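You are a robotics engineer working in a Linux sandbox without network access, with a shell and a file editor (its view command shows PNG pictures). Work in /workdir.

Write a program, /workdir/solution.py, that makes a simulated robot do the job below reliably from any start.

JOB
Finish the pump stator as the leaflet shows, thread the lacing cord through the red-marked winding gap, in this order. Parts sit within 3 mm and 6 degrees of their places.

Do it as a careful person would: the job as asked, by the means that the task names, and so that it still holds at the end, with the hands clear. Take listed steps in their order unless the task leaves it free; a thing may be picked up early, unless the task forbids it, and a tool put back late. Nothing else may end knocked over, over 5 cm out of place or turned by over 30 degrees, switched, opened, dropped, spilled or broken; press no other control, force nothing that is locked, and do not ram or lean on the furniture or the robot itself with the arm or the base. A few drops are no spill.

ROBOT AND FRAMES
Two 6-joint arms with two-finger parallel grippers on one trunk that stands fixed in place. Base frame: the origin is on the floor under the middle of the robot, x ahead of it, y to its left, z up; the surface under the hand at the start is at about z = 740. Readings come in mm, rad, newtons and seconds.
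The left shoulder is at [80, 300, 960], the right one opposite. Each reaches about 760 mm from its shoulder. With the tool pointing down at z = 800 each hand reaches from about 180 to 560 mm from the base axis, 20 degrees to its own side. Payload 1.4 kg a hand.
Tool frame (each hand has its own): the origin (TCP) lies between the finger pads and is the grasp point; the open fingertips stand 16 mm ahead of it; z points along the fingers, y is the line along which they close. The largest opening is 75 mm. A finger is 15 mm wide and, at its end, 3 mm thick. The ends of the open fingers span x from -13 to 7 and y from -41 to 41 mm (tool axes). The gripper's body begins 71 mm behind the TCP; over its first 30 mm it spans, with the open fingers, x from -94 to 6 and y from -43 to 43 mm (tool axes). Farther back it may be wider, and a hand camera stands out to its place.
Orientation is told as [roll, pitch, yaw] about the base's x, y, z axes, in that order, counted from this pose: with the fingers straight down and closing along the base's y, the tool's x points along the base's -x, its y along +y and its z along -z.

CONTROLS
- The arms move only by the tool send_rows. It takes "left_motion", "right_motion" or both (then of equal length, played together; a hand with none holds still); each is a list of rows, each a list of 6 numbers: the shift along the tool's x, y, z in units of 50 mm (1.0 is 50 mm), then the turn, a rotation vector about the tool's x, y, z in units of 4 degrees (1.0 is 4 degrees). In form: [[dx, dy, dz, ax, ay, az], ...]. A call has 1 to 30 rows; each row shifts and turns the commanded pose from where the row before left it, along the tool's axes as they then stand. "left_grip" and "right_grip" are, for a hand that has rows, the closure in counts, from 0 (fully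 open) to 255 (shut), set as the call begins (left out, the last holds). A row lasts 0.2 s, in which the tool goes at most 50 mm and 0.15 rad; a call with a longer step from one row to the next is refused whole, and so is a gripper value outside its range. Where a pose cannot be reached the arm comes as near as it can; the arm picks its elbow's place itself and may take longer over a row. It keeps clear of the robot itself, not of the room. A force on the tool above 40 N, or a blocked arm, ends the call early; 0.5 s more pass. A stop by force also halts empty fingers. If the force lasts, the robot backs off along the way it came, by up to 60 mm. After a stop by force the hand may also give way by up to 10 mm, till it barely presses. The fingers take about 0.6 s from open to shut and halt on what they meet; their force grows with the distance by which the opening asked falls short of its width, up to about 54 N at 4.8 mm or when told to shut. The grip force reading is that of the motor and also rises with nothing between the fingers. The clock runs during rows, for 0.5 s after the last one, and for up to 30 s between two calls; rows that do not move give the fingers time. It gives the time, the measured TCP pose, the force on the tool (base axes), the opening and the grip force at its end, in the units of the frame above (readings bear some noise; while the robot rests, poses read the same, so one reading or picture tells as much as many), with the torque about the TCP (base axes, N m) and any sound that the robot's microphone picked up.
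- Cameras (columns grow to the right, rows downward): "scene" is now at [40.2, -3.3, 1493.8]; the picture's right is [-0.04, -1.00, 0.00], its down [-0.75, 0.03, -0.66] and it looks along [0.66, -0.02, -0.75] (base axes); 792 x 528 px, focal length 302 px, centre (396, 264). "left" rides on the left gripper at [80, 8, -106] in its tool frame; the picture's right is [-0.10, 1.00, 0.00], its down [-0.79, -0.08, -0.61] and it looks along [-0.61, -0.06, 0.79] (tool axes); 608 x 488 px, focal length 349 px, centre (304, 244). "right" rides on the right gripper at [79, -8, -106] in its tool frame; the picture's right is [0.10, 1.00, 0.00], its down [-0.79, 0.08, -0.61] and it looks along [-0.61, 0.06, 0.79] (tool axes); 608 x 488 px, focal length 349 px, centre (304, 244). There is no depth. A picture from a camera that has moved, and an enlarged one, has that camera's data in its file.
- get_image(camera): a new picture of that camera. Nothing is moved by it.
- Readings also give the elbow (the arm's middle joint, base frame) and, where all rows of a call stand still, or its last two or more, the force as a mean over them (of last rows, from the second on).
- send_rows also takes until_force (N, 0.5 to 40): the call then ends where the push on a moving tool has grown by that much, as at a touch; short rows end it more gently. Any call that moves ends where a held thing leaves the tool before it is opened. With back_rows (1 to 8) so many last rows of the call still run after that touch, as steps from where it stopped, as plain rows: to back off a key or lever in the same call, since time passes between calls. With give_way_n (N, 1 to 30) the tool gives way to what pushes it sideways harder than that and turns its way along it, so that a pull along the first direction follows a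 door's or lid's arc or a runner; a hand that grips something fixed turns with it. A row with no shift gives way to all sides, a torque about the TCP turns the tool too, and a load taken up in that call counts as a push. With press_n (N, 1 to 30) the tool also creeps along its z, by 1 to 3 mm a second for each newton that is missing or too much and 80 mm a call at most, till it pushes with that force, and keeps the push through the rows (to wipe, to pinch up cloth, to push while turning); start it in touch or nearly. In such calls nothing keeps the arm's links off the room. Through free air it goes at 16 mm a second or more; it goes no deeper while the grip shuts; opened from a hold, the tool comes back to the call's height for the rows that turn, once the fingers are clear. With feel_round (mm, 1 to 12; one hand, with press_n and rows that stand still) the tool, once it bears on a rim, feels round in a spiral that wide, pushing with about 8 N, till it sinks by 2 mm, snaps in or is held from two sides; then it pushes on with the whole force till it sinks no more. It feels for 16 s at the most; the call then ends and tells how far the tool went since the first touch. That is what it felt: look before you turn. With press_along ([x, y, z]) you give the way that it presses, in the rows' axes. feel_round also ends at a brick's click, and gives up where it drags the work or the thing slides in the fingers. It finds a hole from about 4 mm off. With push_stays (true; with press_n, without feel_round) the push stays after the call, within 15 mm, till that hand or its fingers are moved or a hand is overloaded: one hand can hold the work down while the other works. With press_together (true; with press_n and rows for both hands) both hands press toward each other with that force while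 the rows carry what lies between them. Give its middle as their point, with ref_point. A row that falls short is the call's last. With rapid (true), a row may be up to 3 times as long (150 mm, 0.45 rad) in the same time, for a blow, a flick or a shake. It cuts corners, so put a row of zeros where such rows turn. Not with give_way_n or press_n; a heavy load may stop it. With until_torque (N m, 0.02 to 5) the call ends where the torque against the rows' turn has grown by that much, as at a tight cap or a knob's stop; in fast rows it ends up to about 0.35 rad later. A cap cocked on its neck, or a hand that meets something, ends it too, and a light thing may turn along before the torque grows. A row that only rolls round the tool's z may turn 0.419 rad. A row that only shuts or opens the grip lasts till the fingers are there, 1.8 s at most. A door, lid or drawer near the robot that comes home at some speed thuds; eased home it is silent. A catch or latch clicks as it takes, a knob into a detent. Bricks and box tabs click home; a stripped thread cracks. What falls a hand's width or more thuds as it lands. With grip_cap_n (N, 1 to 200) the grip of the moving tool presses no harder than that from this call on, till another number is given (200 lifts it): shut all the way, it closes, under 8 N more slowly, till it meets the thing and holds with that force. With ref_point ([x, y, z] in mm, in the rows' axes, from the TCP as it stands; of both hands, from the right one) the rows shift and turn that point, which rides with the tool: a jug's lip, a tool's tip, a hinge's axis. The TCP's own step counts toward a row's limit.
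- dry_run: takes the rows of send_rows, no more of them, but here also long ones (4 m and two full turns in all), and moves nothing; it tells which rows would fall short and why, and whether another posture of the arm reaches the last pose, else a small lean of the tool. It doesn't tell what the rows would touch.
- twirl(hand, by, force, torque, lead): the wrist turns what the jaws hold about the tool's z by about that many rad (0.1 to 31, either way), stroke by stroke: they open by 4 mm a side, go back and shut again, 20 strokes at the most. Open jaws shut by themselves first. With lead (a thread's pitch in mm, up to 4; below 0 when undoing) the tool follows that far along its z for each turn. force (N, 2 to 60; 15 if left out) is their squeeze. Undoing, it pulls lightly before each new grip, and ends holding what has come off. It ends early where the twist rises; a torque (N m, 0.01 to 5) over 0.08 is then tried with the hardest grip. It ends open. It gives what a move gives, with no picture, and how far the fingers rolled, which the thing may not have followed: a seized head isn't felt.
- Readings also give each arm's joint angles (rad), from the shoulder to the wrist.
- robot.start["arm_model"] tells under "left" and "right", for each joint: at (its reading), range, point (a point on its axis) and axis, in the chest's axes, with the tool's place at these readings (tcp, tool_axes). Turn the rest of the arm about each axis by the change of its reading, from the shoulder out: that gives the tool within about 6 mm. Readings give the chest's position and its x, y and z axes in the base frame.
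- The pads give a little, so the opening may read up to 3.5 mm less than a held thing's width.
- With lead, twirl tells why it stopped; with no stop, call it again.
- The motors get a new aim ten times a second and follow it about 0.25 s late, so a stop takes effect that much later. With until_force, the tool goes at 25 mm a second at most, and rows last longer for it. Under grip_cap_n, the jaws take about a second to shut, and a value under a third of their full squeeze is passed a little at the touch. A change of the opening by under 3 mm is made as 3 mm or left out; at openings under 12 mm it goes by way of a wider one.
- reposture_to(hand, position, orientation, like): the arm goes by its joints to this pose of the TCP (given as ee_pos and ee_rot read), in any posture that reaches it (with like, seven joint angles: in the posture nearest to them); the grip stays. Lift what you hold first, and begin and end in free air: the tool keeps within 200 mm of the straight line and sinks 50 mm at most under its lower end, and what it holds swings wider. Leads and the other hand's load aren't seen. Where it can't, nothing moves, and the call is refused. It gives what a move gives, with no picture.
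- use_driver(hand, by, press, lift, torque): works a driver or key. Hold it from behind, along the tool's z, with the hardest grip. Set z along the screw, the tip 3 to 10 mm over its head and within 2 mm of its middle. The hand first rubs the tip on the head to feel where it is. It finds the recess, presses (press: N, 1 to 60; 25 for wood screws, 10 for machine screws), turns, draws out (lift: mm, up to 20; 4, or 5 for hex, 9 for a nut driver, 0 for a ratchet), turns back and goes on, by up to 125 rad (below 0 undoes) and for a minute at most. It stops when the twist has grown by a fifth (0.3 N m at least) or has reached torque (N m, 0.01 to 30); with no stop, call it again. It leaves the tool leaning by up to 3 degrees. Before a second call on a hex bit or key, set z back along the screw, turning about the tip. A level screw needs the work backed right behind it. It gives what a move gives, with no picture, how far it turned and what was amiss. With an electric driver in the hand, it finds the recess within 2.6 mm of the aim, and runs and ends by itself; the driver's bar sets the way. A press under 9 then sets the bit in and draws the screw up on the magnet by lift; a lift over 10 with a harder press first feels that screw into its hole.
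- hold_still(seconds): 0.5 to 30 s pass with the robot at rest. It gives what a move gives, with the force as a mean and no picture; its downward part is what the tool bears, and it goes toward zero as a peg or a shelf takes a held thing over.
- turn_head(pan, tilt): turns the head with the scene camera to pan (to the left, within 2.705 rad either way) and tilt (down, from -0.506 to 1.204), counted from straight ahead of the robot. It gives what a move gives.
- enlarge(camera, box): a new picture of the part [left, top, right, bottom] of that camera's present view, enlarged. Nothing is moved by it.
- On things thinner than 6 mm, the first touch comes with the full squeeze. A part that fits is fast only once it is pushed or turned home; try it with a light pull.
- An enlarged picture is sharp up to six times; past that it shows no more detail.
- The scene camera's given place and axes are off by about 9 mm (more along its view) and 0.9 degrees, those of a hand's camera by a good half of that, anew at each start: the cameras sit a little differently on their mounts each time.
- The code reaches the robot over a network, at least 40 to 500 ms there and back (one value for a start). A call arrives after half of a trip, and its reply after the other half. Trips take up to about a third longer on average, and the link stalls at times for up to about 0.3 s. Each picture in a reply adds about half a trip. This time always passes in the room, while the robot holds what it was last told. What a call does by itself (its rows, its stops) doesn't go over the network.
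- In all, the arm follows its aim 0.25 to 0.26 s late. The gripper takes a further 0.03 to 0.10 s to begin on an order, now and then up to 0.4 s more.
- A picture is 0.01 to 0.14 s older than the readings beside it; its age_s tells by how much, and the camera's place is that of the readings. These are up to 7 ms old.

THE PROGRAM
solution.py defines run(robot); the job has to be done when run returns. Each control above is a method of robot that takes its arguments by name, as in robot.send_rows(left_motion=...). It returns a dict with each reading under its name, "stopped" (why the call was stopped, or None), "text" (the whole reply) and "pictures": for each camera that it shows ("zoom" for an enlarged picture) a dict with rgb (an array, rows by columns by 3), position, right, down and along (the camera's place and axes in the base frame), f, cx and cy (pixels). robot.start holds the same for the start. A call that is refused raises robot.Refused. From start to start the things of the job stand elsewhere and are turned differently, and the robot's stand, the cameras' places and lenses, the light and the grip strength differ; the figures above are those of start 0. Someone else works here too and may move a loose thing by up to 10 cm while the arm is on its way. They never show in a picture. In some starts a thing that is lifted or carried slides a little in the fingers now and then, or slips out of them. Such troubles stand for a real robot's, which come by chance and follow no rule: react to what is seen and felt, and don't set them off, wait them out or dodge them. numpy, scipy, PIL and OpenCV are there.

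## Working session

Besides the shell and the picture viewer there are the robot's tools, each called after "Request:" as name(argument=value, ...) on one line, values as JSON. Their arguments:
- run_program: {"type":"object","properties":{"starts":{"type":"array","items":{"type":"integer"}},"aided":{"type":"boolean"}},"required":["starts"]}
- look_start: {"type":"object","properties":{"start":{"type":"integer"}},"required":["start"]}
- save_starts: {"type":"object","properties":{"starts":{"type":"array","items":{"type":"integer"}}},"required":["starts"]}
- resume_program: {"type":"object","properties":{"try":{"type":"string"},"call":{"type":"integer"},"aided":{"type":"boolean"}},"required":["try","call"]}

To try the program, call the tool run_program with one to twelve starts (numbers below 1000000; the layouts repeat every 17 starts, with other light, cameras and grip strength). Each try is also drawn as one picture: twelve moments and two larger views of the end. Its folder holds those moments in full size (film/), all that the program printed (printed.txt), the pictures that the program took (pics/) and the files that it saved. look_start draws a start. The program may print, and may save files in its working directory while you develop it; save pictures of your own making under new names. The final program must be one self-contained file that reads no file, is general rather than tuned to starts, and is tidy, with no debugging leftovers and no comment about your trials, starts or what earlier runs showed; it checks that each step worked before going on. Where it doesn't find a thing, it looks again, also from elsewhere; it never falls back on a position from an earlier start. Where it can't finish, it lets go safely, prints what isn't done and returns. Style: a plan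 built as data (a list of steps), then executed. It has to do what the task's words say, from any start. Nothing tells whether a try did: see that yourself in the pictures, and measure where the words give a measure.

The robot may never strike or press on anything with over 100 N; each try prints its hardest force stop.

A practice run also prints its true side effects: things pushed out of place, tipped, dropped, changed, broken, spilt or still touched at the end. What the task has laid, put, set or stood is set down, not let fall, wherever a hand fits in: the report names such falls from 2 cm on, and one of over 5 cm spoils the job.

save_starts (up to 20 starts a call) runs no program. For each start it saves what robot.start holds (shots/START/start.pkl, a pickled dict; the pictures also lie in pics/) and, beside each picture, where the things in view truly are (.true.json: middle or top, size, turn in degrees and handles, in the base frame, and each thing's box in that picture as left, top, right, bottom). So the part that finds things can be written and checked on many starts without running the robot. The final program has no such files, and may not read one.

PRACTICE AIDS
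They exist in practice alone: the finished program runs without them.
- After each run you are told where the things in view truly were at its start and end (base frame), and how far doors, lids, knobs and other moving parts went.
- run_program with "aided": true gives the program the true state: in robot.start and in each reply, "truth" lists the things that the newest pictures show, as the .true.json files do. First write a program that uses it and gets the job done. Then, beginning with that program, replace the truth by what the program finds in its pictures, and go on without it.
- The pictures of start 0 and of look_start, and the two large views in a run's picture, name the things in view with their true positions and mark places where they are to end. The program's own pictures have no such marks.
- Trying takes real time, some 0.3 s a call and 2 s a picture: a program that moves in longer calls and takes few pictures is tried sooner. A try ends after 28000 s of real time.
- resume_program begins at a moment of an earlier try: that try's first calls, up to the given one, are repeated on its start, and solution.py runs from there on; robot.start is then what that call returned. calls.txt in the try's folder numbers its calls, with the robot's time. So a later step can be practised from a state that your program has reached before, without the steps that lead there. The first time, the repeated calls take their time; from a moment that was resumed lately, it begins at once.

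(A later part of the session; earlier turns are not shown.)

```bash
cd /workdir/dev; cat hands.py
```

```text
from grips import *

# ---------------------------------------------------------------- taking hold of parts


class Hands(Planner):
    DRIFT = np.diag(spread(0.8, 0.4) ** 2)
    SNUG = np.r_[1.2, 0.4, 1.2, np.radians([1, 2, 1])]
    SLID = np.r_[5, 0.4, 5, np.radians([1.5, 10, 1.5])]

    def settle(self, arm, goal, tolerance, tries=5):
        """Bring the tool to the goal by its readings, but no deeper than what it bears on."""
        moving = arm.glide(goal)
        for _ in range(tries):
            miss = twist_to(arm.tool, goal)[:3]
            log("  settle", miss, arm.force)
            miss[2] *= miss[2] > 0 or arm.force[2] < 3.5
            if not moving or np.linalg.norm(miss * (1, 1, 0.7)) < tolerance:
                break
            moving = arm.glide(shift(0.8 * miss) @ arm.aim)

    def lead(self, arm, carried, goal, way, step, force=3.5, steer=0.6):
        """Advance a pose that rides on the tool along this way to the goal; False if it bears on something first."""
        lag = max(arm.lag @ way, 0)
        for _ in range(30):
            here = arm.tool @ carried
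            miss = twist_to(here, goal)
            ahead = miss[:3] @ way
            log("  lead", ahead, miss[:3] - ahead * way, "lag", arm.lag, arm.force)
            if ahead < 1.2:
                return True
            if -arm.force @ way > force or arm.lag @ way > lag + 12:
                break
            advance = min(ahead, max(ahead / 2, 2.5), step) * way + steer * (miss[:3] - ahead * way)
            turning = steer * miss[3:] * (np.linalg.norm(miss[3:]) > np.radians(1))
            if not arm.glide(nudged(here, np.r_[advance, turning]) @ inv(here) @ arm.aim, pause=2):
                break
        return False

    def exposed(self, part):
        """Points along a part that are not sunk in a rack, the stator or a hand."""
        points = apply(part.T, part.spine(0, part.LENGTH))
        covered = self.solid_for(None, HERE, part)(points)
        return points if covered.all() else points[~covered]

    def look_at(self, arm, part, doubt, tries, least):
        """Find a part in a hand's own picture, as that arm's readings place it."""
        stray = np.sqrt(np.diag(doubt)[:3].max())
        view = self.screen(self.photo(arm, part.centre, part.LENGTH + 25 + 5 * stray), part)
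        fit = locate(part, [view], part.T, doubt, tries)
        log("look", arm.name, part.NAME, fit.share, fit.count, twist_to(part.T, fit.T),
            np.sqrt(np.diag(fit.covariance))[:3] if fit.count else None, view=view, items=[(part, fit.T)])
        if fit.share < least or fit.count < 15:
            return None
        part.T = fit.T
        return fit

    def lookout(self, arm, part, tool, again):
        """A posture near this hold from which the part is seen from another side."""
        near = arm.joints_for(tool @ shift(-Z * self.BACK_OFF)) + self.chance.normal(0, 0.4 * again, 6)
        unwanted = np.array([unit(part.centre - (tool @ arm.mount)[:3, 3]), part.T[:3, 2]])
        others = [arm.partner.joints] if arm.partner.held else []
        alike = 0.8 if part.racked or others else 0.4

        def cost(sights, postures):
            return np.abs(postures - near) @ (2, 2, 1, 1, 1, 0.5) + 10 * np.maximum(np.abs(sights @ unwanted.T) - alike, 0).sum(1)

        return self.vantage(arm, self.exposed(part), part, cost, (0 if others else 15, 70), (170, 240), others)

    def close_in(self, arm, part, hold, doubt):
        """Steer a hand to just short of its hold on a part, by its own pictures."""
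        before, opening = part.centre, hold.opening
        for tries in (8, 24, 24):
            try:
                self.travel(arm, self.lookout(arm, part, part.T @ hold.T, tries > 8), opening)
            except Unreachable:
                self.travel(arm, arm.joints_for(part.T @ hold.T @ shift(-Z * self.BACK_OFF)), opening)
            fit = self.look_at(arm, part, np.diag(doubt ** 2) * tries / 8, tries, 0.45)
            if fit:
                break
        else:
            raise Trouble(f"the {part.NAME} is not to be seen in the other hand") if arm.partner.held else Lost(part)
        if part.racked and not arm.partner.held:
            self.move_rack(next(family for family in self.racks if isinstance(part, family)), part.centre - before, part)
        self.travel(arm, arm.joints_for(part.T @ hold.T @ shift(-Z * self.BACK_OFF)))
        self.settle(arm, part.T @ hold.T @ shift(-Z * 14), 2.5)
        self.look_at(arm, part, fit.covariance + 3 * self.DRIFT, 3, 0.35)

    def grasp(self, arm, part, hold, doubt):
        self.close_in(arm, part, hold, doubt)
        self.settle(arm, part.T @ hold.T, 1.2)
        astray = twist_to(HERE, inv(part.T @ hold.T) @ arm.tool)
        arm.rest(5, opening=0)
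        log("closed", arm.opening, astray, arm.force)
        if not -3.5 < arm.opening - hold.width < 2 or arm.opening < min(hold.width - 2, 0.7):
            self.back_off(arm, hold.opening)
            raise Trouble(f"the fingers missed the {part.NAME}")
        arm.keep(part, Hold(hold.T @ nudged(HERE, astray * (1, 0, 1, 0, 1, 0)), hold.width))

    def back_off(self, arm, opening):
        arm.held = None
        arm.rest(4, opening=opening)
        arm.glide(arm.aim @ shift(-Z * (self.BACK_OFF + 10)))

    def move_rack(self, family, way, without):
        """Where one part of a rack proves to stand elsewhere, so does the rest of that rack."""
        way = way * (1, 1, 0)
        self.racks[family] = [(middle + way, half) for middle, half in self.racks[family]]
        for part in self.standing([without]):
            if isinstance(part, family) and part.racked and not part.seated:
                part.T = shift(way) @ part.T

    def slack(self, arm, doubt):
        """The covariance of the held part's pose for this doubt in the tool's frame."""
        lever = leverage(arm.tool, (arm.tool @ arm.in_hand)[:3, 3])
        return lever @ np.diag(doubt ** 2) @ lever.T

    def fit_held(self, arm, view, may_have_slid=True):
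        """Find the held part in its own hand's picture. Gives the covariance of its pose in the fingers, or None."""
        part, prior = arm.held, arm.tool @ arm.expected
        self.screen(view, part)
        fit = refine(part, [view], arm.tool @ arm.in_hand, self.slack(arm, self.SNUG), (8, 5, 3, 2), prior)
        if fit.share < 0.7 and may_have_slid:
            other = locate(part, [view], prior, self.slack(arm, self.SLID), 8, 2)
            log("  wide", other.share, other.count, twist_to(HERE, inv(prior) @ other.T))
            if other.share > max(fit.share + 0.25, 0.65) and other.count > 40:
                log("SLID")
                fit = other
                arm.keep(part, Hold(inv(fit.T) @ arm.tool, arm.hold.width))
        log("held", part.NAME, fit.share, fit.count, twist_to(HERE, inv(prior) @ fit.T), view=view, items=[(part, fit.T)])
        if fit.share < 0.3:
            return None
        arm.in_hand, part.T = inv(arm.tool) @ fit.T, fit.T
        return fit.covariance

    def inspect(self, arm):
        """See how the held part sits in the fingers."""
        arm.held.T = arm.tool @ arm.in_hand
        self.fit_held(arm, self.photo(arm, arm.held.centre, arm.held.LENGTH + 40))

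    def pick(self, chain):
        (arm, hold), part = chain.links[0], chain.part
        part.T = chain.start
        self.grasp(arm, part, hold, np.r_[7, 7, 2.5, np.radians([2, 2, 2])] if part.racked else spread(3.5, 2))
        part.seated = False
        arm.glide(shift(Z * 40) @ arm.aim, 6)
        self.inspect(arm)

    def hand_over(self, chain):
        (giver, given), (taker, taken) = chain.links[:2]
        part = giver.held
        self.travel(giver, giver.joints_for(self.meeting(giver, given, taken)))
        self.inspect(giver)
        if giver.hold is given:
            checkpoint(self, "meeting")
            self.grasp(taker, part, taken, spread(4, 2))
            self.back_off(giver, given.opening)
            self.inspect(taker)

    def sight_rests(self, view, trusted):
        """Make a hand camera's picture agree with the bodkin's rests, if it shows them; a trusted one tells where they are."""
        boxes = self.racks[Separator][-3:]
        origin, stray = shift(boxes[1][0]), 7 if trusted else 4
        rests = Rests([(middle - origin[:3, 3], half) for middle, half in boxes])
        view.screens = [lambda points: np.any([(np.abs(points - middle) < half - 0.3).all(1) for middle, half in self.boxes], 0)]
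        fit = locate(rests, [view], origin, np.r_[stray, stray, 3, np.radians([0.5, 0.5, 1])], 12, 5)
        log("rests", fit.share, fit.count, twist_to(origin, fit.T), view=view, items=[(rests, fit.T)])
        if fit.share > 0.55 and fit.count > 60:
            way = twist_to(origin, fit.T)[:3] * (trusted, trusted, 0)
            self.move_rack(Separator, way, None)
            view.T = shift(way) @ origin @ inv(fit.T) @ view.T

    def hovering(self, part, T):
        """The gap between a part at this pose and what it would rest on."""
        return self.gap(np.insert(apply(T, part.spots), 3, 0, 1), [part])

    def set_down(self, arm, tools):
        """Lower the held part onto the bench under the roomiest of these tool poses, and let go."""
        part = arm.held
        tools = [shift(Z * (BENCH + 15 - min(apply(T @ arm.in_hand, part.spots)[:, 2].min(), T[2, 3] - 16))) @ T for T in tools]
        tool = max(tools, key=lambda T: min(arm.spare(T), self.clearance(arm, arm.joints_for(T))))
        self.travel(arm, arm.joints_for(tool))
        self.lead(arm, HERE, shift(-Z * 25) @ tool, -Z, 4)
        part.T, part.lost = arm.tool @ arm.in_hand, True
        self.back_off(arm, arm.hold.opening)

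    def put_away(self, arm):
        """Lay the held part on a free spot of the bench; one that bears on something is let go where it is."""
        if self.hovering(arm.held, arm.tool @ arm.in_hand) > 1:
            spots = itertools.product((-140, -180, -220), (0, 60, -60, 120, -120), (0, 40, -40))
            self.set_down(arm, [shift(x, y, 0) @ tool_axes(heading, 35) for x, y, heading in spots])
        else:
            self.back_off(arm, arm.hold.opening)

    def refit_lying(self, part, view, T, camera, doubt):
        """Fit a lying part, which another camera saw at T, trying all resting poses that look the same from there."""
        centre, axis = apply(T, part.middle), T[:3, 2]
        sight = unit(centre - camera[:3, 3])
        hinge = unit(np.cross(sight, axis))
        poses = [shift(centre + sight * depth) @ headed(turn(hinge, angle)[:3, :3] @ axis) @ inv(headed(axis)) @ shift(-centre) @ T
                 for depth in np.arange(-15, 16, 3.0) for angle in range(-32, 33, 4)]
        covariance = np.diag(doubt ** 2)
        covariance[:3, :3] += np.outer(sight, sight) * 6 ** 2
        covariance[3:, 3:] += np.outer(hinge, hinge) * np.radians(10) ** 2
        lever = leverage(shift(centre), T[:3, 3])
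        resting = [each for each in poses if abs(self.hovering(part, each)) < 1.9]
        return best_fit(part, [view], resting, 2.5 * doubt[0], T, lever @ covariance @ lever.T)

    def weigh(self, part, view, guesses, camera, doubt):
        """The best of these rated poses, which that camera gave, after a fit to another picture."""
        fits = [(merit, self.refit_lying(part, view, T, camera, doubt)) for merit, T in guesses]
        rated = [(merit + fit.merit + part.favour(view, fit.T), fit.T) for merit, fit in fits if fit.share > 0.35 and fit.count > 20]
        rated = sorted(rated, key=lambda guess: -guess[0])[:4]
        log("study", [(round(m, 2), round(f.merit, 2), round(f.share, 2), apply(f.T, part.middle).round(1), f.T[2, :3].round(2)) for m, f in fits],
            view=view, items=[(part, rated[0][1])] if rated else [])
        if not rated:
            raise Lost(part)
        return rated

    def study(self, part, camera):
        """Find out from two sides how a lying part lies; that camera has told roughly where."""
        arm = min(self.arms, key=lambda arm: np.linalg.norm(arm.linkage.root[:3, 3] - part.centre))
        guesses, doubt = [(0, part.T @ S) for S in part.LOOKALIKES], spread(3, 3)
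        for elevations, trusted in (((65, 85), True), ((25, 40), False)):
            def cost(sights, postures):
                return np.abs(postures - arm.joints).max(1) + 5 * np.abs(sights @ part.T[:3, 2])

            self.travel(arm, self.vantage(arm, self.exposed(part), part, cost, elevations, (170, 240)))
            view = self.photo(arm, part.centre, part.LENGTH + 70)
            self.sight_rests(view, trusted)
            guesses = self.weigh(part, self.screen(view, part), guesses, camera, doubt)
            part.T, camera, doubt = guesses[0][1], view.T, spread(1.2, 1.2)
        for _ in range(3):
            part.T = shift(-Z * np.clip(self.hovering(part, part.T), -1.2, 1.2)) @ part.T
        return part.T

    def find(self, part):
        """Search the bench for a lying part."""
        part.lost = True
        for T, camera in itertools.islice(self.sightings(part), 8):
            with contextlib.suppress(Lost, Unreachable):
                part.T = self.study(type(part)(T), camera)
                part.lost = part.racked = part.seated = False
                log_truth(part.NAME)
                return
        raise Lost(part)

    def way_out(self, part):
        """The level way into the open for a lying part, or None if nothing stands close beside it."""
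        def gap(way, distance, rise):
            return self.hovering(part, shift(way * distance + Z * rise) @ part.T)

        ways = unit(np.cross(Z, part.T[:3, 2])) * [[1], [-1]]
        if min(gap(way, distance, 2) for way in ways for distance in range(2, 23, 2)) > 0:
            return None
        return max(ways, key=lambda way: sum(gap(way, distance, 2 + distance / 4) for distance in range(2, 29, 2)))

    def carry_out(self, chain, way):
        """Lift a part that is hemmed in and put it down in the open."""
        arm, hold = chain.links[0]
        self.pick(chain)
        self.set_down(arm, [shift(way * distance) @ chain.start @ hold.T for distance in (25, 30, 35)])

    def sweep_out(self, part, way):
        """Set one finger down behind a part that no grip fits round, and draw it along this way, bearing lightly."""
        options = []
        for side, tilt, along, height in itertools.product((-1, 1), (0, 15, 30, 45), range(-12, 13, 4), (1, 3, 5)):
            axes = headed(side * np.cross(way, Z)) @ tool_axes(0, tilt) @ shift(-Gripper.FRONT, 0, -Gripper.TIP)
            tool = shift(part.centre + part.T[:3, 2] * along + way * 7 + Z * height) @ axes
            for arm in self.arms:
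                stroke = np.array([tool @ shift(-Z * self.BACK_OFF), tool, shift(way * 20) @ tool])
                spare = arm.spare(stroke).min()
                gap = min(self.room_at(arm, T, 24, part) for T in stroke) if spare > 6 else 0
                if gap > 0.5:
                    options.append((scarce(spare, 45, 60) + scarce(gap, 3, 2) + abs(along) / 2 + tilt / 15, len(options), arm, tool))
        if not options:
            raise Trouble(f"no finger reaches the {part.NAME}")
        arm, tool = min(options)[2:]
        log("sweep", len(options), min(options)[0], arm.name, tool[:3, 2], tool[:3, 3] - part.centre)
        hold = Hold(inv(part.T) @ tool, 0, gape=24)
        self.close_in(arm, part, hold, spread(3.5, 2))
        start = part.T @ hold.T
        self.settle(arm, shift(Z * 6) @ start, 1.2)
        self.lead(arm, HERE, shift(Z * 2) @ start, -Z, 3)
        hanging = arm.lag[2]
        self.lead(arm, HERE, shift(-Z * 12) @ start, -Z, 2, 2.5)
        log("swept from", hanging, view=self.photo(arm, part.centre, 100))
        sinking = True
        for _ in range(40):
            before = arm.tool[2, 3]
            arm.glide(shift(way * 1.2 * (not sinking) + Z * (hanging - 2 - arm.lag[2])) @ arm.aim, pause=1)
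            sinking = before - arm.tool[2, 3] > 0.4
            log("  sweep", twist_to(start, arm.tool)[:3], arm.lag, arm.force)
            if twist_to(start, arm.tool)[:3] @ way > 20:
                break
        log("swept to", view=self.photo(arm, part.centre, 100))
        arm.glide(shift(Z * 45) @ arm.aim, 6)
        part.T, part.lost = shift(way * 10) @ part.T, True
```

```bash
cd /workdir/dev; cat work.py
```

```text
from hands import *

# ---------------------------------------------------------------- putting parts in


class Fitter(Hands):
    def post(self, arm, tools, points, part, stay=True):
        """Send the other hand's camera to where it sees these points from the side while the arm's tool takes these poses."""
        watcher = arm.partner
        own = unit(points.mean(0) - (tools[0] @ arm.mount)[:3, 3])
        near = watcher.joints + self.chance.normal(0, 0.5 * (not stay), 6)

        def cost(sights, postures):
            return np.abs(postures - near).max(1) + 10 * np.maximum(np.abs(sights @ own) - 0.5, 0)

        others = [arm.joints_for(tool) for tool in tools] + [arm.joints]
        try:
            self.travel(watcher, self.vantage(watcher, points, part, cost, (15, 60), (220, 320), others, stay), insist=False)
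        except Unreachable:
            self.park(watcher)
        else:
            if not watcher.trimmed:
                self.sight_stator(self.photo(watcher, Z * 25, 200), 12)

    def watch(self, arm, point, span, part):
        """A picture of a part from an arm's camera that the stator has set right, or None."""
        local = apply(inv(arm.camera), point)
        if not (arm.trimmed and local[2] < 400 and (np.abs(local[:2]) < local[2] * arm.lens[1] / arm.lens[0] / 2).all()):
            return None
        view = self.photo(arm, point, span)
        self.sight_stator(view)
        return self.screen(view, part)

    def measure(self, arm, seat, span=125):
        """Set the held part's pose right by pictures of it with the stator."""
        part = arm.held
        part.T = arm.tool @ arm.in_hand
        point = (part.centre + seat.over(seat.T, seat.STROKE)[:3, 3]) / 2
        own = self.photo(arm, point, span)
        placed = self.sight_stator(own, 4 if arm.trimmed else 16)
        part.T = arm.tool @ arm.in_hand
        lever, snug = leverage(HERE, part.T[:3, 3]), self.slack(arm, self.SNUG)
        placed = self.DRIFT * (2 if arm.trimmed else 12) if placed is None else 4 * lever @ placed @ lever.T + self.DRIFT / 4
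        view = seat.watched and self.watch(arm.partner, point, span, part)
        held = self.fit_held(arm, own, not view or locate(part, [view], part.T, placed + 4 * snug).share < 0.7)
        if view:
            self.compare(arm, view, placed, 4 * (snug if held is None else held), seat.offset(part.T)[0] > seat.STROKE + 8)

    def compare(self, arm, view, placed, held, in_the_open):
        """Correct the hand's place and the part's place in it, with these covariances, by the other hand's picture."""
        part = arm.held
        fit, slack = locate(part, [view], part.T, placed + held, 3), self.slack(arm, self.SLID)
        if fit.share < 0.75 and in_the_open:
            other = locate(part, [view], part.T, placed + slack, 12)
            log("  wide", fit.share, fit.merit, "->", other.share, other.merit, twist_to(part.T, other.T))
            if other.share > 0.8 and other.merit > fit.merit + 0.2:
                fit, held = other, slack
        miss = twist_to(part.T, fit.T)
        log("watched", fit.share, fit.count, miss, view=view, items=[(part, fit.T)])
        if fit.share > 0.6 and fit.count >= 20:
            arm.trim(nudged(part.T, placed @ np.linalg.solve(placed + held, miss)) @ inv(part.T))
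            arm.in_hand, part.T = inv(arm.tool) @ fit.T, fit.T
            if held is slack and (np.array(apart(arm.expected, arm.in_hand)) > (3, 5)).any():
                log("SLID by watcher")
                arm.keep(part, Hold(inv(arm.in_hand), arm.hold.width))

    def enter(self, arm, seat, chain):
        """Line the held part up with the seat's mouth and lead it in; True if the pictures show it inside."""
        def lead(lift):
            self.lead(arm, arm.in_hand, seat.over(chain.way, lift), -seat.out, 3, seat.FORCE)

        self.measure(arm, seat)
        lead(seat.STROKE + 4)
        for _ in range(6):
            self.measure(arm, seat)
            lift, miss = seat.offset(arm.held.T)
            log("AT", lift - seat.STROKE, miss)
            if np.linalg.norm(miss) < seat.PLAY:
                break
            arm.glide(shift(-0.8 * miss) @ seat.over(arm.aim, max(seat.STROKE + 5 - lift, 0)))
        checkpoint(self, "mouth")
        depth, arm.expected = min(seat.ENTRY, seat.STROKE - chain.lift), arm.in_hand
        lead(seat.STROKE - depth)
        self.measure(arm, seat)
        lift, miss = seat.offset(arm.held.T)
        log("ENTRY", lift < seat.STROKE - depth / 2 and np.linalg.norm(miss) < seat.ASTRAY, lift - seat.STROKE, miss)
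        return lift < seat.STROKE - depth / 2 and np.linalg.norm(miss) < seat.ASTRAY

    def insert(self, chain, seat):
        """Put the held part into its seat and let go; False if it has slid so that it needs another hold."""
        arm, hold = chain.links[0]
        part = arm.held
        tools = [seat.over(chain.way, lift) @ hold.T for lift in (seat.STROKE, chain.lift, seat.STROKE + self.APPROACH)]
        self.travel(arm, arm.joints_for(tools[-1]))
        points = np.vstack([apply(seat.over(chain.way, seat.STROKE + 4), part.spine(0, part.LENGTH * 0.6)),
                            apply(seat.T, part.spine(*part.SHOWN))])
        checkpoint(self, "approach")
        for attempt in range(6):
            seat.watched = attempt >= seat.ALONE
            if seat.watched:
                self.post(arm, tools, points, part, attempt % 2 == 0)
            self.measure(arm, seat, 200)
            if arm.hold is not hold:
                return False
            self.lead(arm, arm.in_hand, seat.over(chain.way, seat.STROKE + self.HOVER), -seat.out, 14, 8)
            seat.part, seat.arm, part.seated = part, arm, True
            if self.enter(arm, seat, chain):
                break
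            part.seated = False
            arm.glide(seat.over(arm.aim, seat.ENTRY + 25), 5)
        else:
            raise Trouble(f"the {part.NAME} would not go in")
        self.lead(arm, arm.in_hand, seat.over(chain.way, chain.lift), -seat.out, 7, seat.FORCE + 2.5, 0.2)
        checkpoint(self, "release")
        self.measure(arm, seat)
        log("RELEASE", seat.offset(part.T))
        arm.let_go(5)
        arm.glide(seat.over(arm.aim, seat.RETREAT), 6)
        return True

    def look_across(self, arm, seat):
        """Take a camera to where it sees a seat across the bore."""
        way = apply(turn(Z, self.chance.uniform(-25, 25)), unit(seat.T[:3, 3] * (1, 1, 0)))
        points = apply(seat.T, seat.part.spine(*seat.part.SHOWN))
        with contextlib.suppress(Unreachable):
            self.travel(arm, self.vantage(arm, points, seat.part, lambda sights, _: -sights @ way, (25, 50), (170, 260),
                                          [arm.partner.joints]), insist=False)
            self.sight_stator(self.photo(arm, Z * 25, 200), 12)

    def examine(self, seat, lookers):
        """Find how the part has come to rest in its seat; where it doesn't show, these arms look from elsewhere in turn."""
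        part = seat.part
        point = apply(seat.T, Z * np.mean(part.SHOWN))
        for looker in (None, *lookers):
            if looker:
                self.look_across(looker, seat)
            views = [self.watch(arm, point, 130, part) for arm in self.arms if looker or seat.watched or arm is seat.arm]
            T = seat.find([view for view in views if view])
            for view in filter(None, views):
                log("examine", view.arm.name, view=view, items=[(part, seat.T if T is None else T)])
            log_truth(part.NAME)
            if T is not None:
                part.T = T
                return
        part.seated = False
        raise Lost(part)

    def touching(self, arm, tool, way, part, T):
        """Where the shut fingers, coming along this way toward a tool pose, first touch a part that stands at T."""
        balls, tool = arm.gripper.balls(0), shift(-way * 20) @ tool
        for _ in range(12):
            gap = min((part.distance(apply(inv(T) @ tool, balls[:, :3])) - balls[:, 3]).min(),
                      arm.gripper.distance(apply(inv(tool) @ T, part.spots), 0).min())
            if gap < 0.2:
                break
            tool = shift(way * gap) @ tool
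        return tool

    def fingering(self, part, way, points, goal):
        """An arm and the two ends of a stroke of its shut fingers that pushes the part to the goal, near one of the points."""
        tools = []
        for heading, tilt, roll in itertools.product(range(0, 360, 15), range(0, 80, 8), range(-90, 91, 30)):
            axes = tool_axes(heading, tilt) @ turn(Z, roll)
            corners = apply(axes, Gripper.SHUT_TIP)
            leading = corners @ (way - Z / 2)
            tools += [shift(point - corners[leading > leading.max() - 2].mean(0)) @ axes for point in points]
        tools, options = np.array(tools), []
        for arm in self.arms:
            spares = np.min([arm.spare(shift(by) @ tools) for by in (Z * 35 - way * 5, way * 10)], 0)
            for k in self.chance.permutation(np.flatnonzero(spares > 6))[:200]:
                if self.room_at(arm, tools[k], 0, part) > 0.5:
                    first = shift(-way * 5) @ self.touching(arm, tools[k], way, part, part.T)
                    last = self.touching(arm, tools[k], way, part, goal)
                    gap = min(self.room_at(arm, T, 0, part) for T in (shift(Z * 35) @ first, first, last))
                    spare = min(spares[k], arm.spare(last))
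                    if gap > 0.5 and spare > 4:
                        cost = scarce(gap, 5, 16) + scarce(spare, 45, 60) + apart(first, tools[k])[0] / 2 + 3 * first[2, 2]
                        options.append((cost, len(options), arm, first, last))
        if not options:
            raise Trouble(f"no finger reaches the {part.NAME}")
        log("fingering", len(options), min(options)[0], min(options)[2].name, min(options)[3][:3, 1:].T, twist_to(*min(options)[3:]))
        return min(options)[2:]

    def nudge(self, seat, way, points, goal):
        """Push a seated part along this way, near one of these points, with the shut fingertips till it would stand at the goal."""
        part = seat.part
        arm, first, last = self.fingering(part, way, points, goal)
        above = shift(Z * 35) @ first
        self.travel(arm, arm.joints_for(above), 0)
        self.post(arm, [first, last, above], self.exposed(part), part)
        for height in (35, 12, 0):
            self.settle(arm, shift(Z * height) @ first, 2.5 if height else 1.5)
            self.sight_stator(self.photo(arm, part.centre, 160), 12)
        self.lead(arm, HERE, last, way, 3, 8)
        log("nudged", twist_to(last, arm.tool), view=self.photo(arm.partner, part.centre, 100))
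        arm.glide(shift(-way * 6) @ arm.aim, 3)
        arm.glide(shift(Z * 40) @ arm.aim, 6)

    def plan_for(self, seat):
        """The chain for the part in the hand, or for the handiest one; a hemmed-in part is first brought into the open."""
        holder = self.holder
        parts = [part for part in self.parts if isinstance(part, seat.kind) and (not part.seated or holder and holder.held is part)]
        for moves in range(5):
            if all(part.lost for part in parts):
                self.find(parts[0])
            known = [part for part in parts if not part.lost]
            chain = self.chain(seat, known, holder)
            part = chain.part if chain else known[0]
            way = None if holder or part.racked or moves == 4 or chain and len(chain.links) == 1 else self.way_out(part)
            if way is None:
                break
            if chain:
                self.carry_out(chain, way)
            else:
                self.sweep_out(part, way)
        if not chain:
            raise Trouble("no grip takes it there")
        return chain

    def place(self, seat):
        for _ in range(12):
            chain = self.plan_for(seat)
            if not chain.links[0][0].held:
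                self.pick(chain)
            elif len(chain.links) > 1:
                self.hand_over(chain)
            elif self.insert(chain, seat):
                return
        raise Trouble("it keeps sliding in the fingers")

    def fit(self, seat):
        """Put a part into its seat and see that it sits right."""
        for _ in range(6):
            if self.holder or not (seat.part and seat.part.seated):
                self.place(seat)
                checkpoint(self, "placed")
            self.examine(seat, (seat.arm.partner, seat.arm) * 2)
            push = seat.remedy(seat.part)
            if not push:
                return
            self.nudge(seat, *push)
        raise Trouble("it won't sit right")
```

```bash
cd /workdir/dev; cat lace.py job.py; cat drive.py header.txt build.py
```

```text
from work import *

# ---------------------------------------------------------------- threading the cord


def bodkin_pose(tail, yaw, pitch):
    """The bodkin with its tail here, turned from the gap's line by yaw and its point raised by pitch."""
    return shift(tail) @ turn(Z, Stator.GAP + yaw) @ turn(Y, 90 + pitch) @ shift(-Z * Bodkin.LENGTH)


class Lacer(Fitter):
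    PULL = 22.0
    PUSHER = shift(Gripper.BACK[1][-1], 0, Gripper.TIP) @ inv(tool_axes(0, 54))
    WIDE, NARROW = 18.0, 8.0

    def push_on(self, seat):
        """Close the fingers loosely round the cord, and push the bodkin in by its tail as far as the stack's rim lets them."""
        arm, part = seat.arm, seat.part
        start = shift(part.tail * (1, 1, 0) + 3 * seat.out + Z * 2) @ turn(Z, Stator.GAP + 180) @ inv(self.PUSHER)
        if apart(arm.tool, start)[0] > 25:
            self.travel(arm, arm.joints_for(shift(Z * 20 + seat.out * 12) @ start), 16)
            self.sight_stator(self.photo(arm, part.tail, 150), 12)
        self.settle(arm, start, 1.5)
        log("pinch", view=self.photo(arm.partner, part.tail, 120))
        arm.rest(4, opening=2.6)
        log("cord", arm.opening)
        goal = station(Stator.GAP, Stator.OUTSIDE - 3.5, 3) @ turn(Z, 180)
        self.lead(arm, self.PUSHER, goal, -seat.out, 4, seat.FORCE, 0.4)
        log("pushed", view=self.photo(arm.partner, part.centre, 120))
        arm.rest(4, opening=12)
        arm.glide(seat.over(arm.aim, 8), 5, 0)
        arm.glide(shift(Z * 35 + seat.out * 12) @ arm.aim, 8, 0)

    def bore_poses(self, seat):
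        """The tool's poses in the bore, as near the gap as its fingers get when they are wide and when they are narrow."""
        arm = seat.arm
        for tilt in range(22, 48, 2):
            tools = [station(Stator.GAP, radius, -3) @ tool_axes(180, tilt) @ shift(-Gripper.FRONT, 0, -Gripper.TIP)
                     for radius in range(29, 8, -1)]
            poses = [next((tool for tool in tools if self.room_at(arm, tool, opening, seat.part) > gap), None)
                     for opening, gap in ((self.WIDE, 1.2), (self.NARROW, -1.0))]
            if poses[0] is not None and arm.spare(poses[0]) > 8:
                log("bore", tilt, [apply(T, (7, 0, 16)) @ seat.out for T in poses], arm.spare(poses[0]))
                return poses
        raise Trouble("the bodkin's point can't be reached")

    def look_over(self, seat, tool):
        """From over the ring, find how far the bodkin still stands out of the gap."""
        arm = seat.arm
        self.travel(arm, arm.joints_for(shift(Z * 55 + seat.out * 40) @ tool), self.WIDE)
        self.sight_stator(self.photo(arm, Z * 15 + seat.out * 25, 170), 12)
        self.examine(seat, [arm.partner] * 3)
        return seat.offset(seat.part.T)[0]

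    def take_point(self, seat, wide, narrow):
        """Grip the bodkin behind its taper, where it stands out into the bore."""
        arm, part = seat.arm, seat.part
        arm.glide(shift(Z * 52 + seat.out * 22) @ wide, pause=0)
        self.settle(arm, shift(Z * 3) @ wide @ shift(-Z * 18), 2.5)
        self.sight_stator(self.photo(arm, Z * 15 + seat.out * 25, 150), 4)
        self.lead(arm, HERE, wide, wide[:3, 2], 4, seat.FORCE)
        arm.rest(3, opening=self.NARROW)
        arm.glide(narrow @ inv(arm.tool) @ arm.aim, 2)
        log("astride", twist_to(narrow, arm.tool), arm.force, view=self.photo(arm, part.centre, 100))
        arm.rest(4, opening=0)
        log("closed", arm.opening, twist_to(narrow, arm.tool), arm.force, view=self.photo(arm, part.centre, 100))
        if arm.opening < 1.2:
            arm.rest(3, opening=self.NARROW)
            arm.glide(shift(Z * 52 + seat.out * 22) @ wide, 8)
            return False
        part.T = shift(-Z * 5) @ seat.over(seat.T, seat.offset(part.T)[0])
        arm.keep(part, Hold(inv(part.T) @ arm.tool, arm.opening + 1.5))
        return True

    def change_ends(self, seat):
        """Bring the bodkin, let go in the gap, into the fingers by its point."""
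        wide, narrow = self.bore_poses(seat)
        edge = apply(narrow, (Gripper.FRONT, 0, Gripper.TIP - 5)) @ seat.out
        tools = [seat.arm.tool, wide, shift(Z * 55 + seat.out * 40) @ wide]
        self.post(seat.arm, tools, apply(seat.T, seat.part.spine(*seat.part.SHOWN)), seat.part)
        for attempt in range(6):
            self.push_on(seat)
            bite = edge - (Stator.OUTSIDE - Bodkin.LENGTH + self.look_over(seat, wide))
            log("bite", bite)
            checkpoint(self, "pushed")
            if bite > 11 - 2 * attempt:
                if self.take_point(seat, wide, narrow):
                    return
                self.look_over(seat, wide)
        raise Trouble("the fingers keep missing the bodkin's point")

    def pull(self, arm, goal):
        if not arm.held:
            raise Trouble("the bodkin has slipped from the fingers")
        if not arm.glide(goal @ inv(arm.in_hand), 4.5, until_force=self.PULL):
            raise Trouble(f"the cord would not run: {arm.stopped}")
        arm.held.T = arm.tool @ arm.in_hand
        log("pulled", arm.held.tail, arm.force, arm.opening, view=self.photo(None, (arm.held.tail + (-50, -50, 0)) / 2, 260))
        log_truth("bodkin")

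    def resting_way(self, arm):
        """The held bodkin's way down to a free spot, on the side away from the separators and past the gap if it can be."""
        out, options = station(Stator.GAP)[:3, 0], []
        for angle, radius, yaw in itertools.product(range(150, 240, 10), range(110, 170, 10), range(-45, 76, 15)):
            tail = station(angle, radius, BENCH + 2)[:3, 3]
            way = np.array([bodkin_pose(tail + Z * height, yaw, pitch) for height, pitch in ((215, 20), (120, 14), (60, 8), (18, 4))])
            if arm.spare(way @ inv(arm.in_hand)).min() > 15:
                options.append((max(tail @ out, 45) + radius + abs(yaw) / 5, len(options), way))
        for _, _, way in sorted(options):
            if all(self.clearance(arm, joints) > 12 for joints in arm.joints_for(way @ inv(arm.in_hand))):
                return way
        raise Trouble("there is no place to lay the bodkin")

    @staticmethod
    def drawing_way(seat):
        """The bodkin's poses in the bore, over it and far above it, with its point raised so that the arm reaches."""
        ways = [np.array([bodkin_pose(seat.out * radius + Z * height, 0, pitch) for radius, height in ((34, 5), (38, 50), (70, 200))])
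                for pitch in (20, 10, 30, 0)]
        return max(ways, key=lambda way: min(seat.arm.spare(way @ inv(seat.arm.in_hand)).min(), 30))

    def draw_out(self, seat):
        """Take the bodkin by its point and draw it into the bore."""
        if not seat.part.seated:
            self.fit(seat)
        if not seat.arm.held:
            self.change_ends(seat)
        self.park(seat.arm.partner)
        self.pull(seat.arm, self.drawing_way(seat)[0])
        seat.part.seated = False

    def draw_through(self, seat):
        for goal in self.drawing_way(seat)[1:]:
            self.pull(seat.arm, goal)
        checkpoint(self, "drawn")

    def lay_down(self, seat):
        arm = seat.arm
        if arm.held:
            for goal in self.resting_way(arm):
                self.pull(arm, goal)
            self.lead(arm, arm.in_hand, shift(-Z * 26) @ goal, -Z, 3)
            seat.part.T = shift(-Z * 18) @ goal
            self.back_off(arm, 20)
from lace import *

# ---------------------------------------------------------------- the job


class Job(Lacer):
    KIT = {BlueSleeve: 1, YellowSleeve: 1, RedSleeve: 1, Separator: 3, Wedge: 6}
    TRIES = 6

    def find_cameras(self):
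        """Raise the arms out of the head's view, and find each hand's camera on its mount."""
        for arm in self.arms:
            found = self.find_mount(arm)
            arm.follow(arm.swing(arm.told, self.parked(arm)))
            for roll in (0, 0.5, -0.5, 1, -1):
                if not found:
                    rolled = self.parked(arm) + (0, 0, 0, 0, 0, roll)
                    arm.follow(arm.swing(arm.told, rolled) + [rolled] * 2)
                    found = self.find_mount(arm)
            if not found:
                raise Trouble(f"the {arm.name} camera can't make out its fingers")

    def face_stator(self):
        if not self.find_stator():
            for pan, tilt in itertools.product((0, 0.35, -0.35), (0.85, 0.65)):
                self.robot.turn_head(pan=pan, tilt=tilt)
                if self.find_stator():
                    return
            raise Trouble("the stator is not to be seen")

    def find_parts(self):
        self.survey(self.KIT)
        self.parts.append(Bodkin(shift(self.racks[Separator][-3][0] + Z * 14) @ turn(Z, 90) @ Bodkin.lying()))

    def find_bodkin(self):
        self.find(next(part for part in self.parts if isinstance(part, Bodkin)))

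    def clear_hands(self):
        for arm in self.arms:
            self.park(arm)

    def recover(self, trouble):
        """Get the hands free after a step has gone wrong; a part that slipped out at its seat may have gone in."""
        if isinstance(trouble, Lost):
            trouble.part.lost = not trouble.part.seated
            for arm in self.arms:
                if arm.held is trouble.part:
                    arm.held = None
        for arm in self.arms:
            if not (arm.held and isinstance(arm.held, Bodkin) and arm.held.seated):
                self.withdraw(arm)

    def give_up(self, trouble):
        for action in (functools.partial(self.recover, trouble), lambda: self.holder and self.put_away(self.holder), self.clear_hands):
            with contextlib.suppress(Trouble, self.robot.Refused):
                action()

    def attempt(self, step):
        """Carry out a step, anew after each trouble; gives the last trouble if it could not be done."""
        trouble = None
        for _ in range(self.TRIES):
            try:
                if trouble:
                    self.recover(trouble)
                return step.action(self, *step.arguments)
            except (Trouble, ValueError, self.robot.Refused) as error:
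                trouble = error
                log("TROUBLE", trouble, traceback.format_exc(), view=self.photo(None, np.array([-60, -60, -50.0]), 450) if hasattr(self, "head") else None)
                checkpoint(self, "trouble")
        return trouble


Step = collections.namedtuple("Step", "name action arguments", defaults=((),))


def plan(job):
    gap = Gap()
    seats = [*map(Slot, Stator.OPEN_SLOTS[::-1]), *map(Pocket, Stator.POCKETS), *map(Lead, (RedSleeve, YellowSleeve, BlueSleeve))]
    return [Step("finding the hands' cameras", Job.find_cameras),
            Step("finding the stator", Job.face_stator),
            *(Step(f"measuring the {arm.name} arm", Job.calibrate, (arm,)) for arm in job.arms),
            Step("finding the parts", Job.find_parts),
            *(Step(seat.name, Job.fit, (seat,)) for seat in seats),
            Step("finding the bodkin", Job.find_bodkin),
            Step(gap.name, Job.fit, (gap,)),
            Step("drawing the bodkin out of the gap", Job.draw_out, (gap,)),
            Step("drawing the cord through", Job.draw_through, (gap,)),
            Step("laying the bodkin down", Job.lay_down, (gap,)),
            Step("clearing the hands", Job.clear_hands)]


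def run(robot):
    job = Job(robot)
    steps = plan(job)
    for index, step in enumerate(steps):
        trouble = job.attempt(step)
        if trouble:
            job.give_up(trouble)
            print(f"Stopped because {trouble}. Not done: {'; '.join(step.name for step in steps[index:])}.")
            return
    print("The stator is finished and the cord is threaded.")
"""development driver: runs job.plan with logging, checkpoints, step choice and resuming (see drive.json)"""
import devlog,traceback,os,json,builtins,resource
builtins.traceback=traceback
from job import *
def run(robot):
    start=os.getcwd().split('start')[-1].split('_')[0]
    conf=json.load(open('/workdir/dev/drive.json')); conf={**conf.get('all',{}),**conf.get(start,{})}
    robot=devlog.Spy(robot); devlog.STATE['limit']=conf.get('limit',7000)
    try:
        if 'resume' in conf:
            job=devlog.restore(robot,*conf['resume'],Job)
        else:
            job=Job(robot); job.steps=plan(job); job.index=0
        if 'before' in conf: exec(conf['before'])
        while job.index<len(job.steps):
            step=job.steps[job.index]
            if job.index not in conf.get('skip',[]) and job.index<conf.get('stop',99):
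                log('=====',job.index,step.name,'cpu',round(__import__('time').process_time()),'MB',resource.getrusage(resource.RUSAGE_SELF).ru_maxrss//1024)
                checkpoint(job,f'step {job.index}')
                trouble=job.attempt(step)
                if trouble:
                    log('GAVE UP',step.name,trouble); print('gave up',step.name,trouble)
                    job.give_up(trouble)
                    if job.index<5 or job.index>16 or conf.get('halt'): break
            job.index+=1
        if 'after' in conf: exec(conf['after'])
        log('end',view=job.photo(None,np.array([-40,0,-20.]),260)); log_truth('ALL')
    except Exception:
        log(traceback.format_exc()); print('exception')
"""Finish the pump stator as the leaflet shows, then thread the lacing cord through the red-marked winding gap.

Six wedges go into the open slots, three separators into the groove and three sleeves onto the leads of their colours;
then the bodkin takes the cord through the gap. Things are found by fitting their outlines to pictures, and the
stator serves as the reference by which the arms' errors are measured. Lengths are in mm. The plan is at the end.
"""

"""concatenate the modules into one file without the development calls: build.py OUT"""
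import ast,re,sys,builtins,symtable
MODULES='geom vision shapes body arm bench eyes grips hands work lace job'.split()
DEV={'log','log_truth','checkpoint'}
def strip(src):
    tree=ast.parse(src); drop=set()
    def dev(n):
        if isinstance(n,ast.Expr) and isinstance(n.value,ast.Call) and getattr(n.value.func,'id','') in DEV: return True
        if isinstance(n,(ast.For,ast.If)) and not n.orelse and all(dev(b) for b in n.body): return True
        return isinstance(n,ast.ImportFrom) and n.module in MODULES
    for n in ast.walk(tree):
        if isinstance(n,ast.stmt) and dev(n): drop|=set(range(n.lineno,n.end_lineno+1))
    return '\n'.join(l for k,l in enumerate(src.split('\n'),1) if k not in drop).strip('\n')
head=open('/workdir/dev/header.txt').read()
text=head+'\n\n\n'.join(strip(open(f'/workdir/dev/{m}.py').read()) for m in MODULES)+'\n'
top=symtable.symtable(text,'solution','exec'); known={s.get_name() for s in top.get_symbols() if s.is_assigned() or s.is_imported() or s.is_namespace()}|set(dir(builtins))
def walk(t):
    for s in t.get_symbols():
        if s.is_global() and s.is_referenced() and s.get_name() not in known: print('UNKNOWN',s.get_name(),'in',t.get_name())
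        if t.get_type()=='function' and s.is_local() and s.is_assigned() and not s.is_referenced() and s.get_name()!='_' and not any(s.get_name() in c.get_identifiers() for c in allkids(t)): print('unused',s.get_name(),'in',t.get_name())
    for c in t.get_children(): walk(c)
def allkids(t): return [k for c in t.get_children() for k in [c]+allkids(c)]
walk(top)
tree=ast.parse(text)
attrs={n.attr for n in ast.walk(tree) if isinstance(n,ast.Attribute)}|{n.id for n in ast.walk(tree) if isinstance(n,ast.Name) and isinstance(n.ctx,ast.Load)}
defs={n.name for n in ast.walk(tree) if isinstance(n,(ast.FunctionDef,ast.ClassDef))}|{n.id for n in ast.walk(tree) if isinstance(n,ast.Name) and isinstance(n.ctx,ast.Store)}|{n.attr for n in ast.walk(tree) if isinstance(n,ast.Attribute) and isinstance(n.ctx,ast.Store)}
print('never used:',sorted(d for d in defs-attrs if d not in('run','_','__init__')))
print('self.? :',sorted({n.attr for n in ast.walk(tree) if isinstance(n,ast.Attribute) and getattr(n.value,'id','') in('self','arm','seat','part','Job','Stator','Gripper','giver','taker')}-defs))
print('long lines:',[k for k,l in enumerate(text.split('\n'),1) if len(l)>140], 'lines',text.count('\n'))
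open(sys.argv[1],'w').write(text)
```

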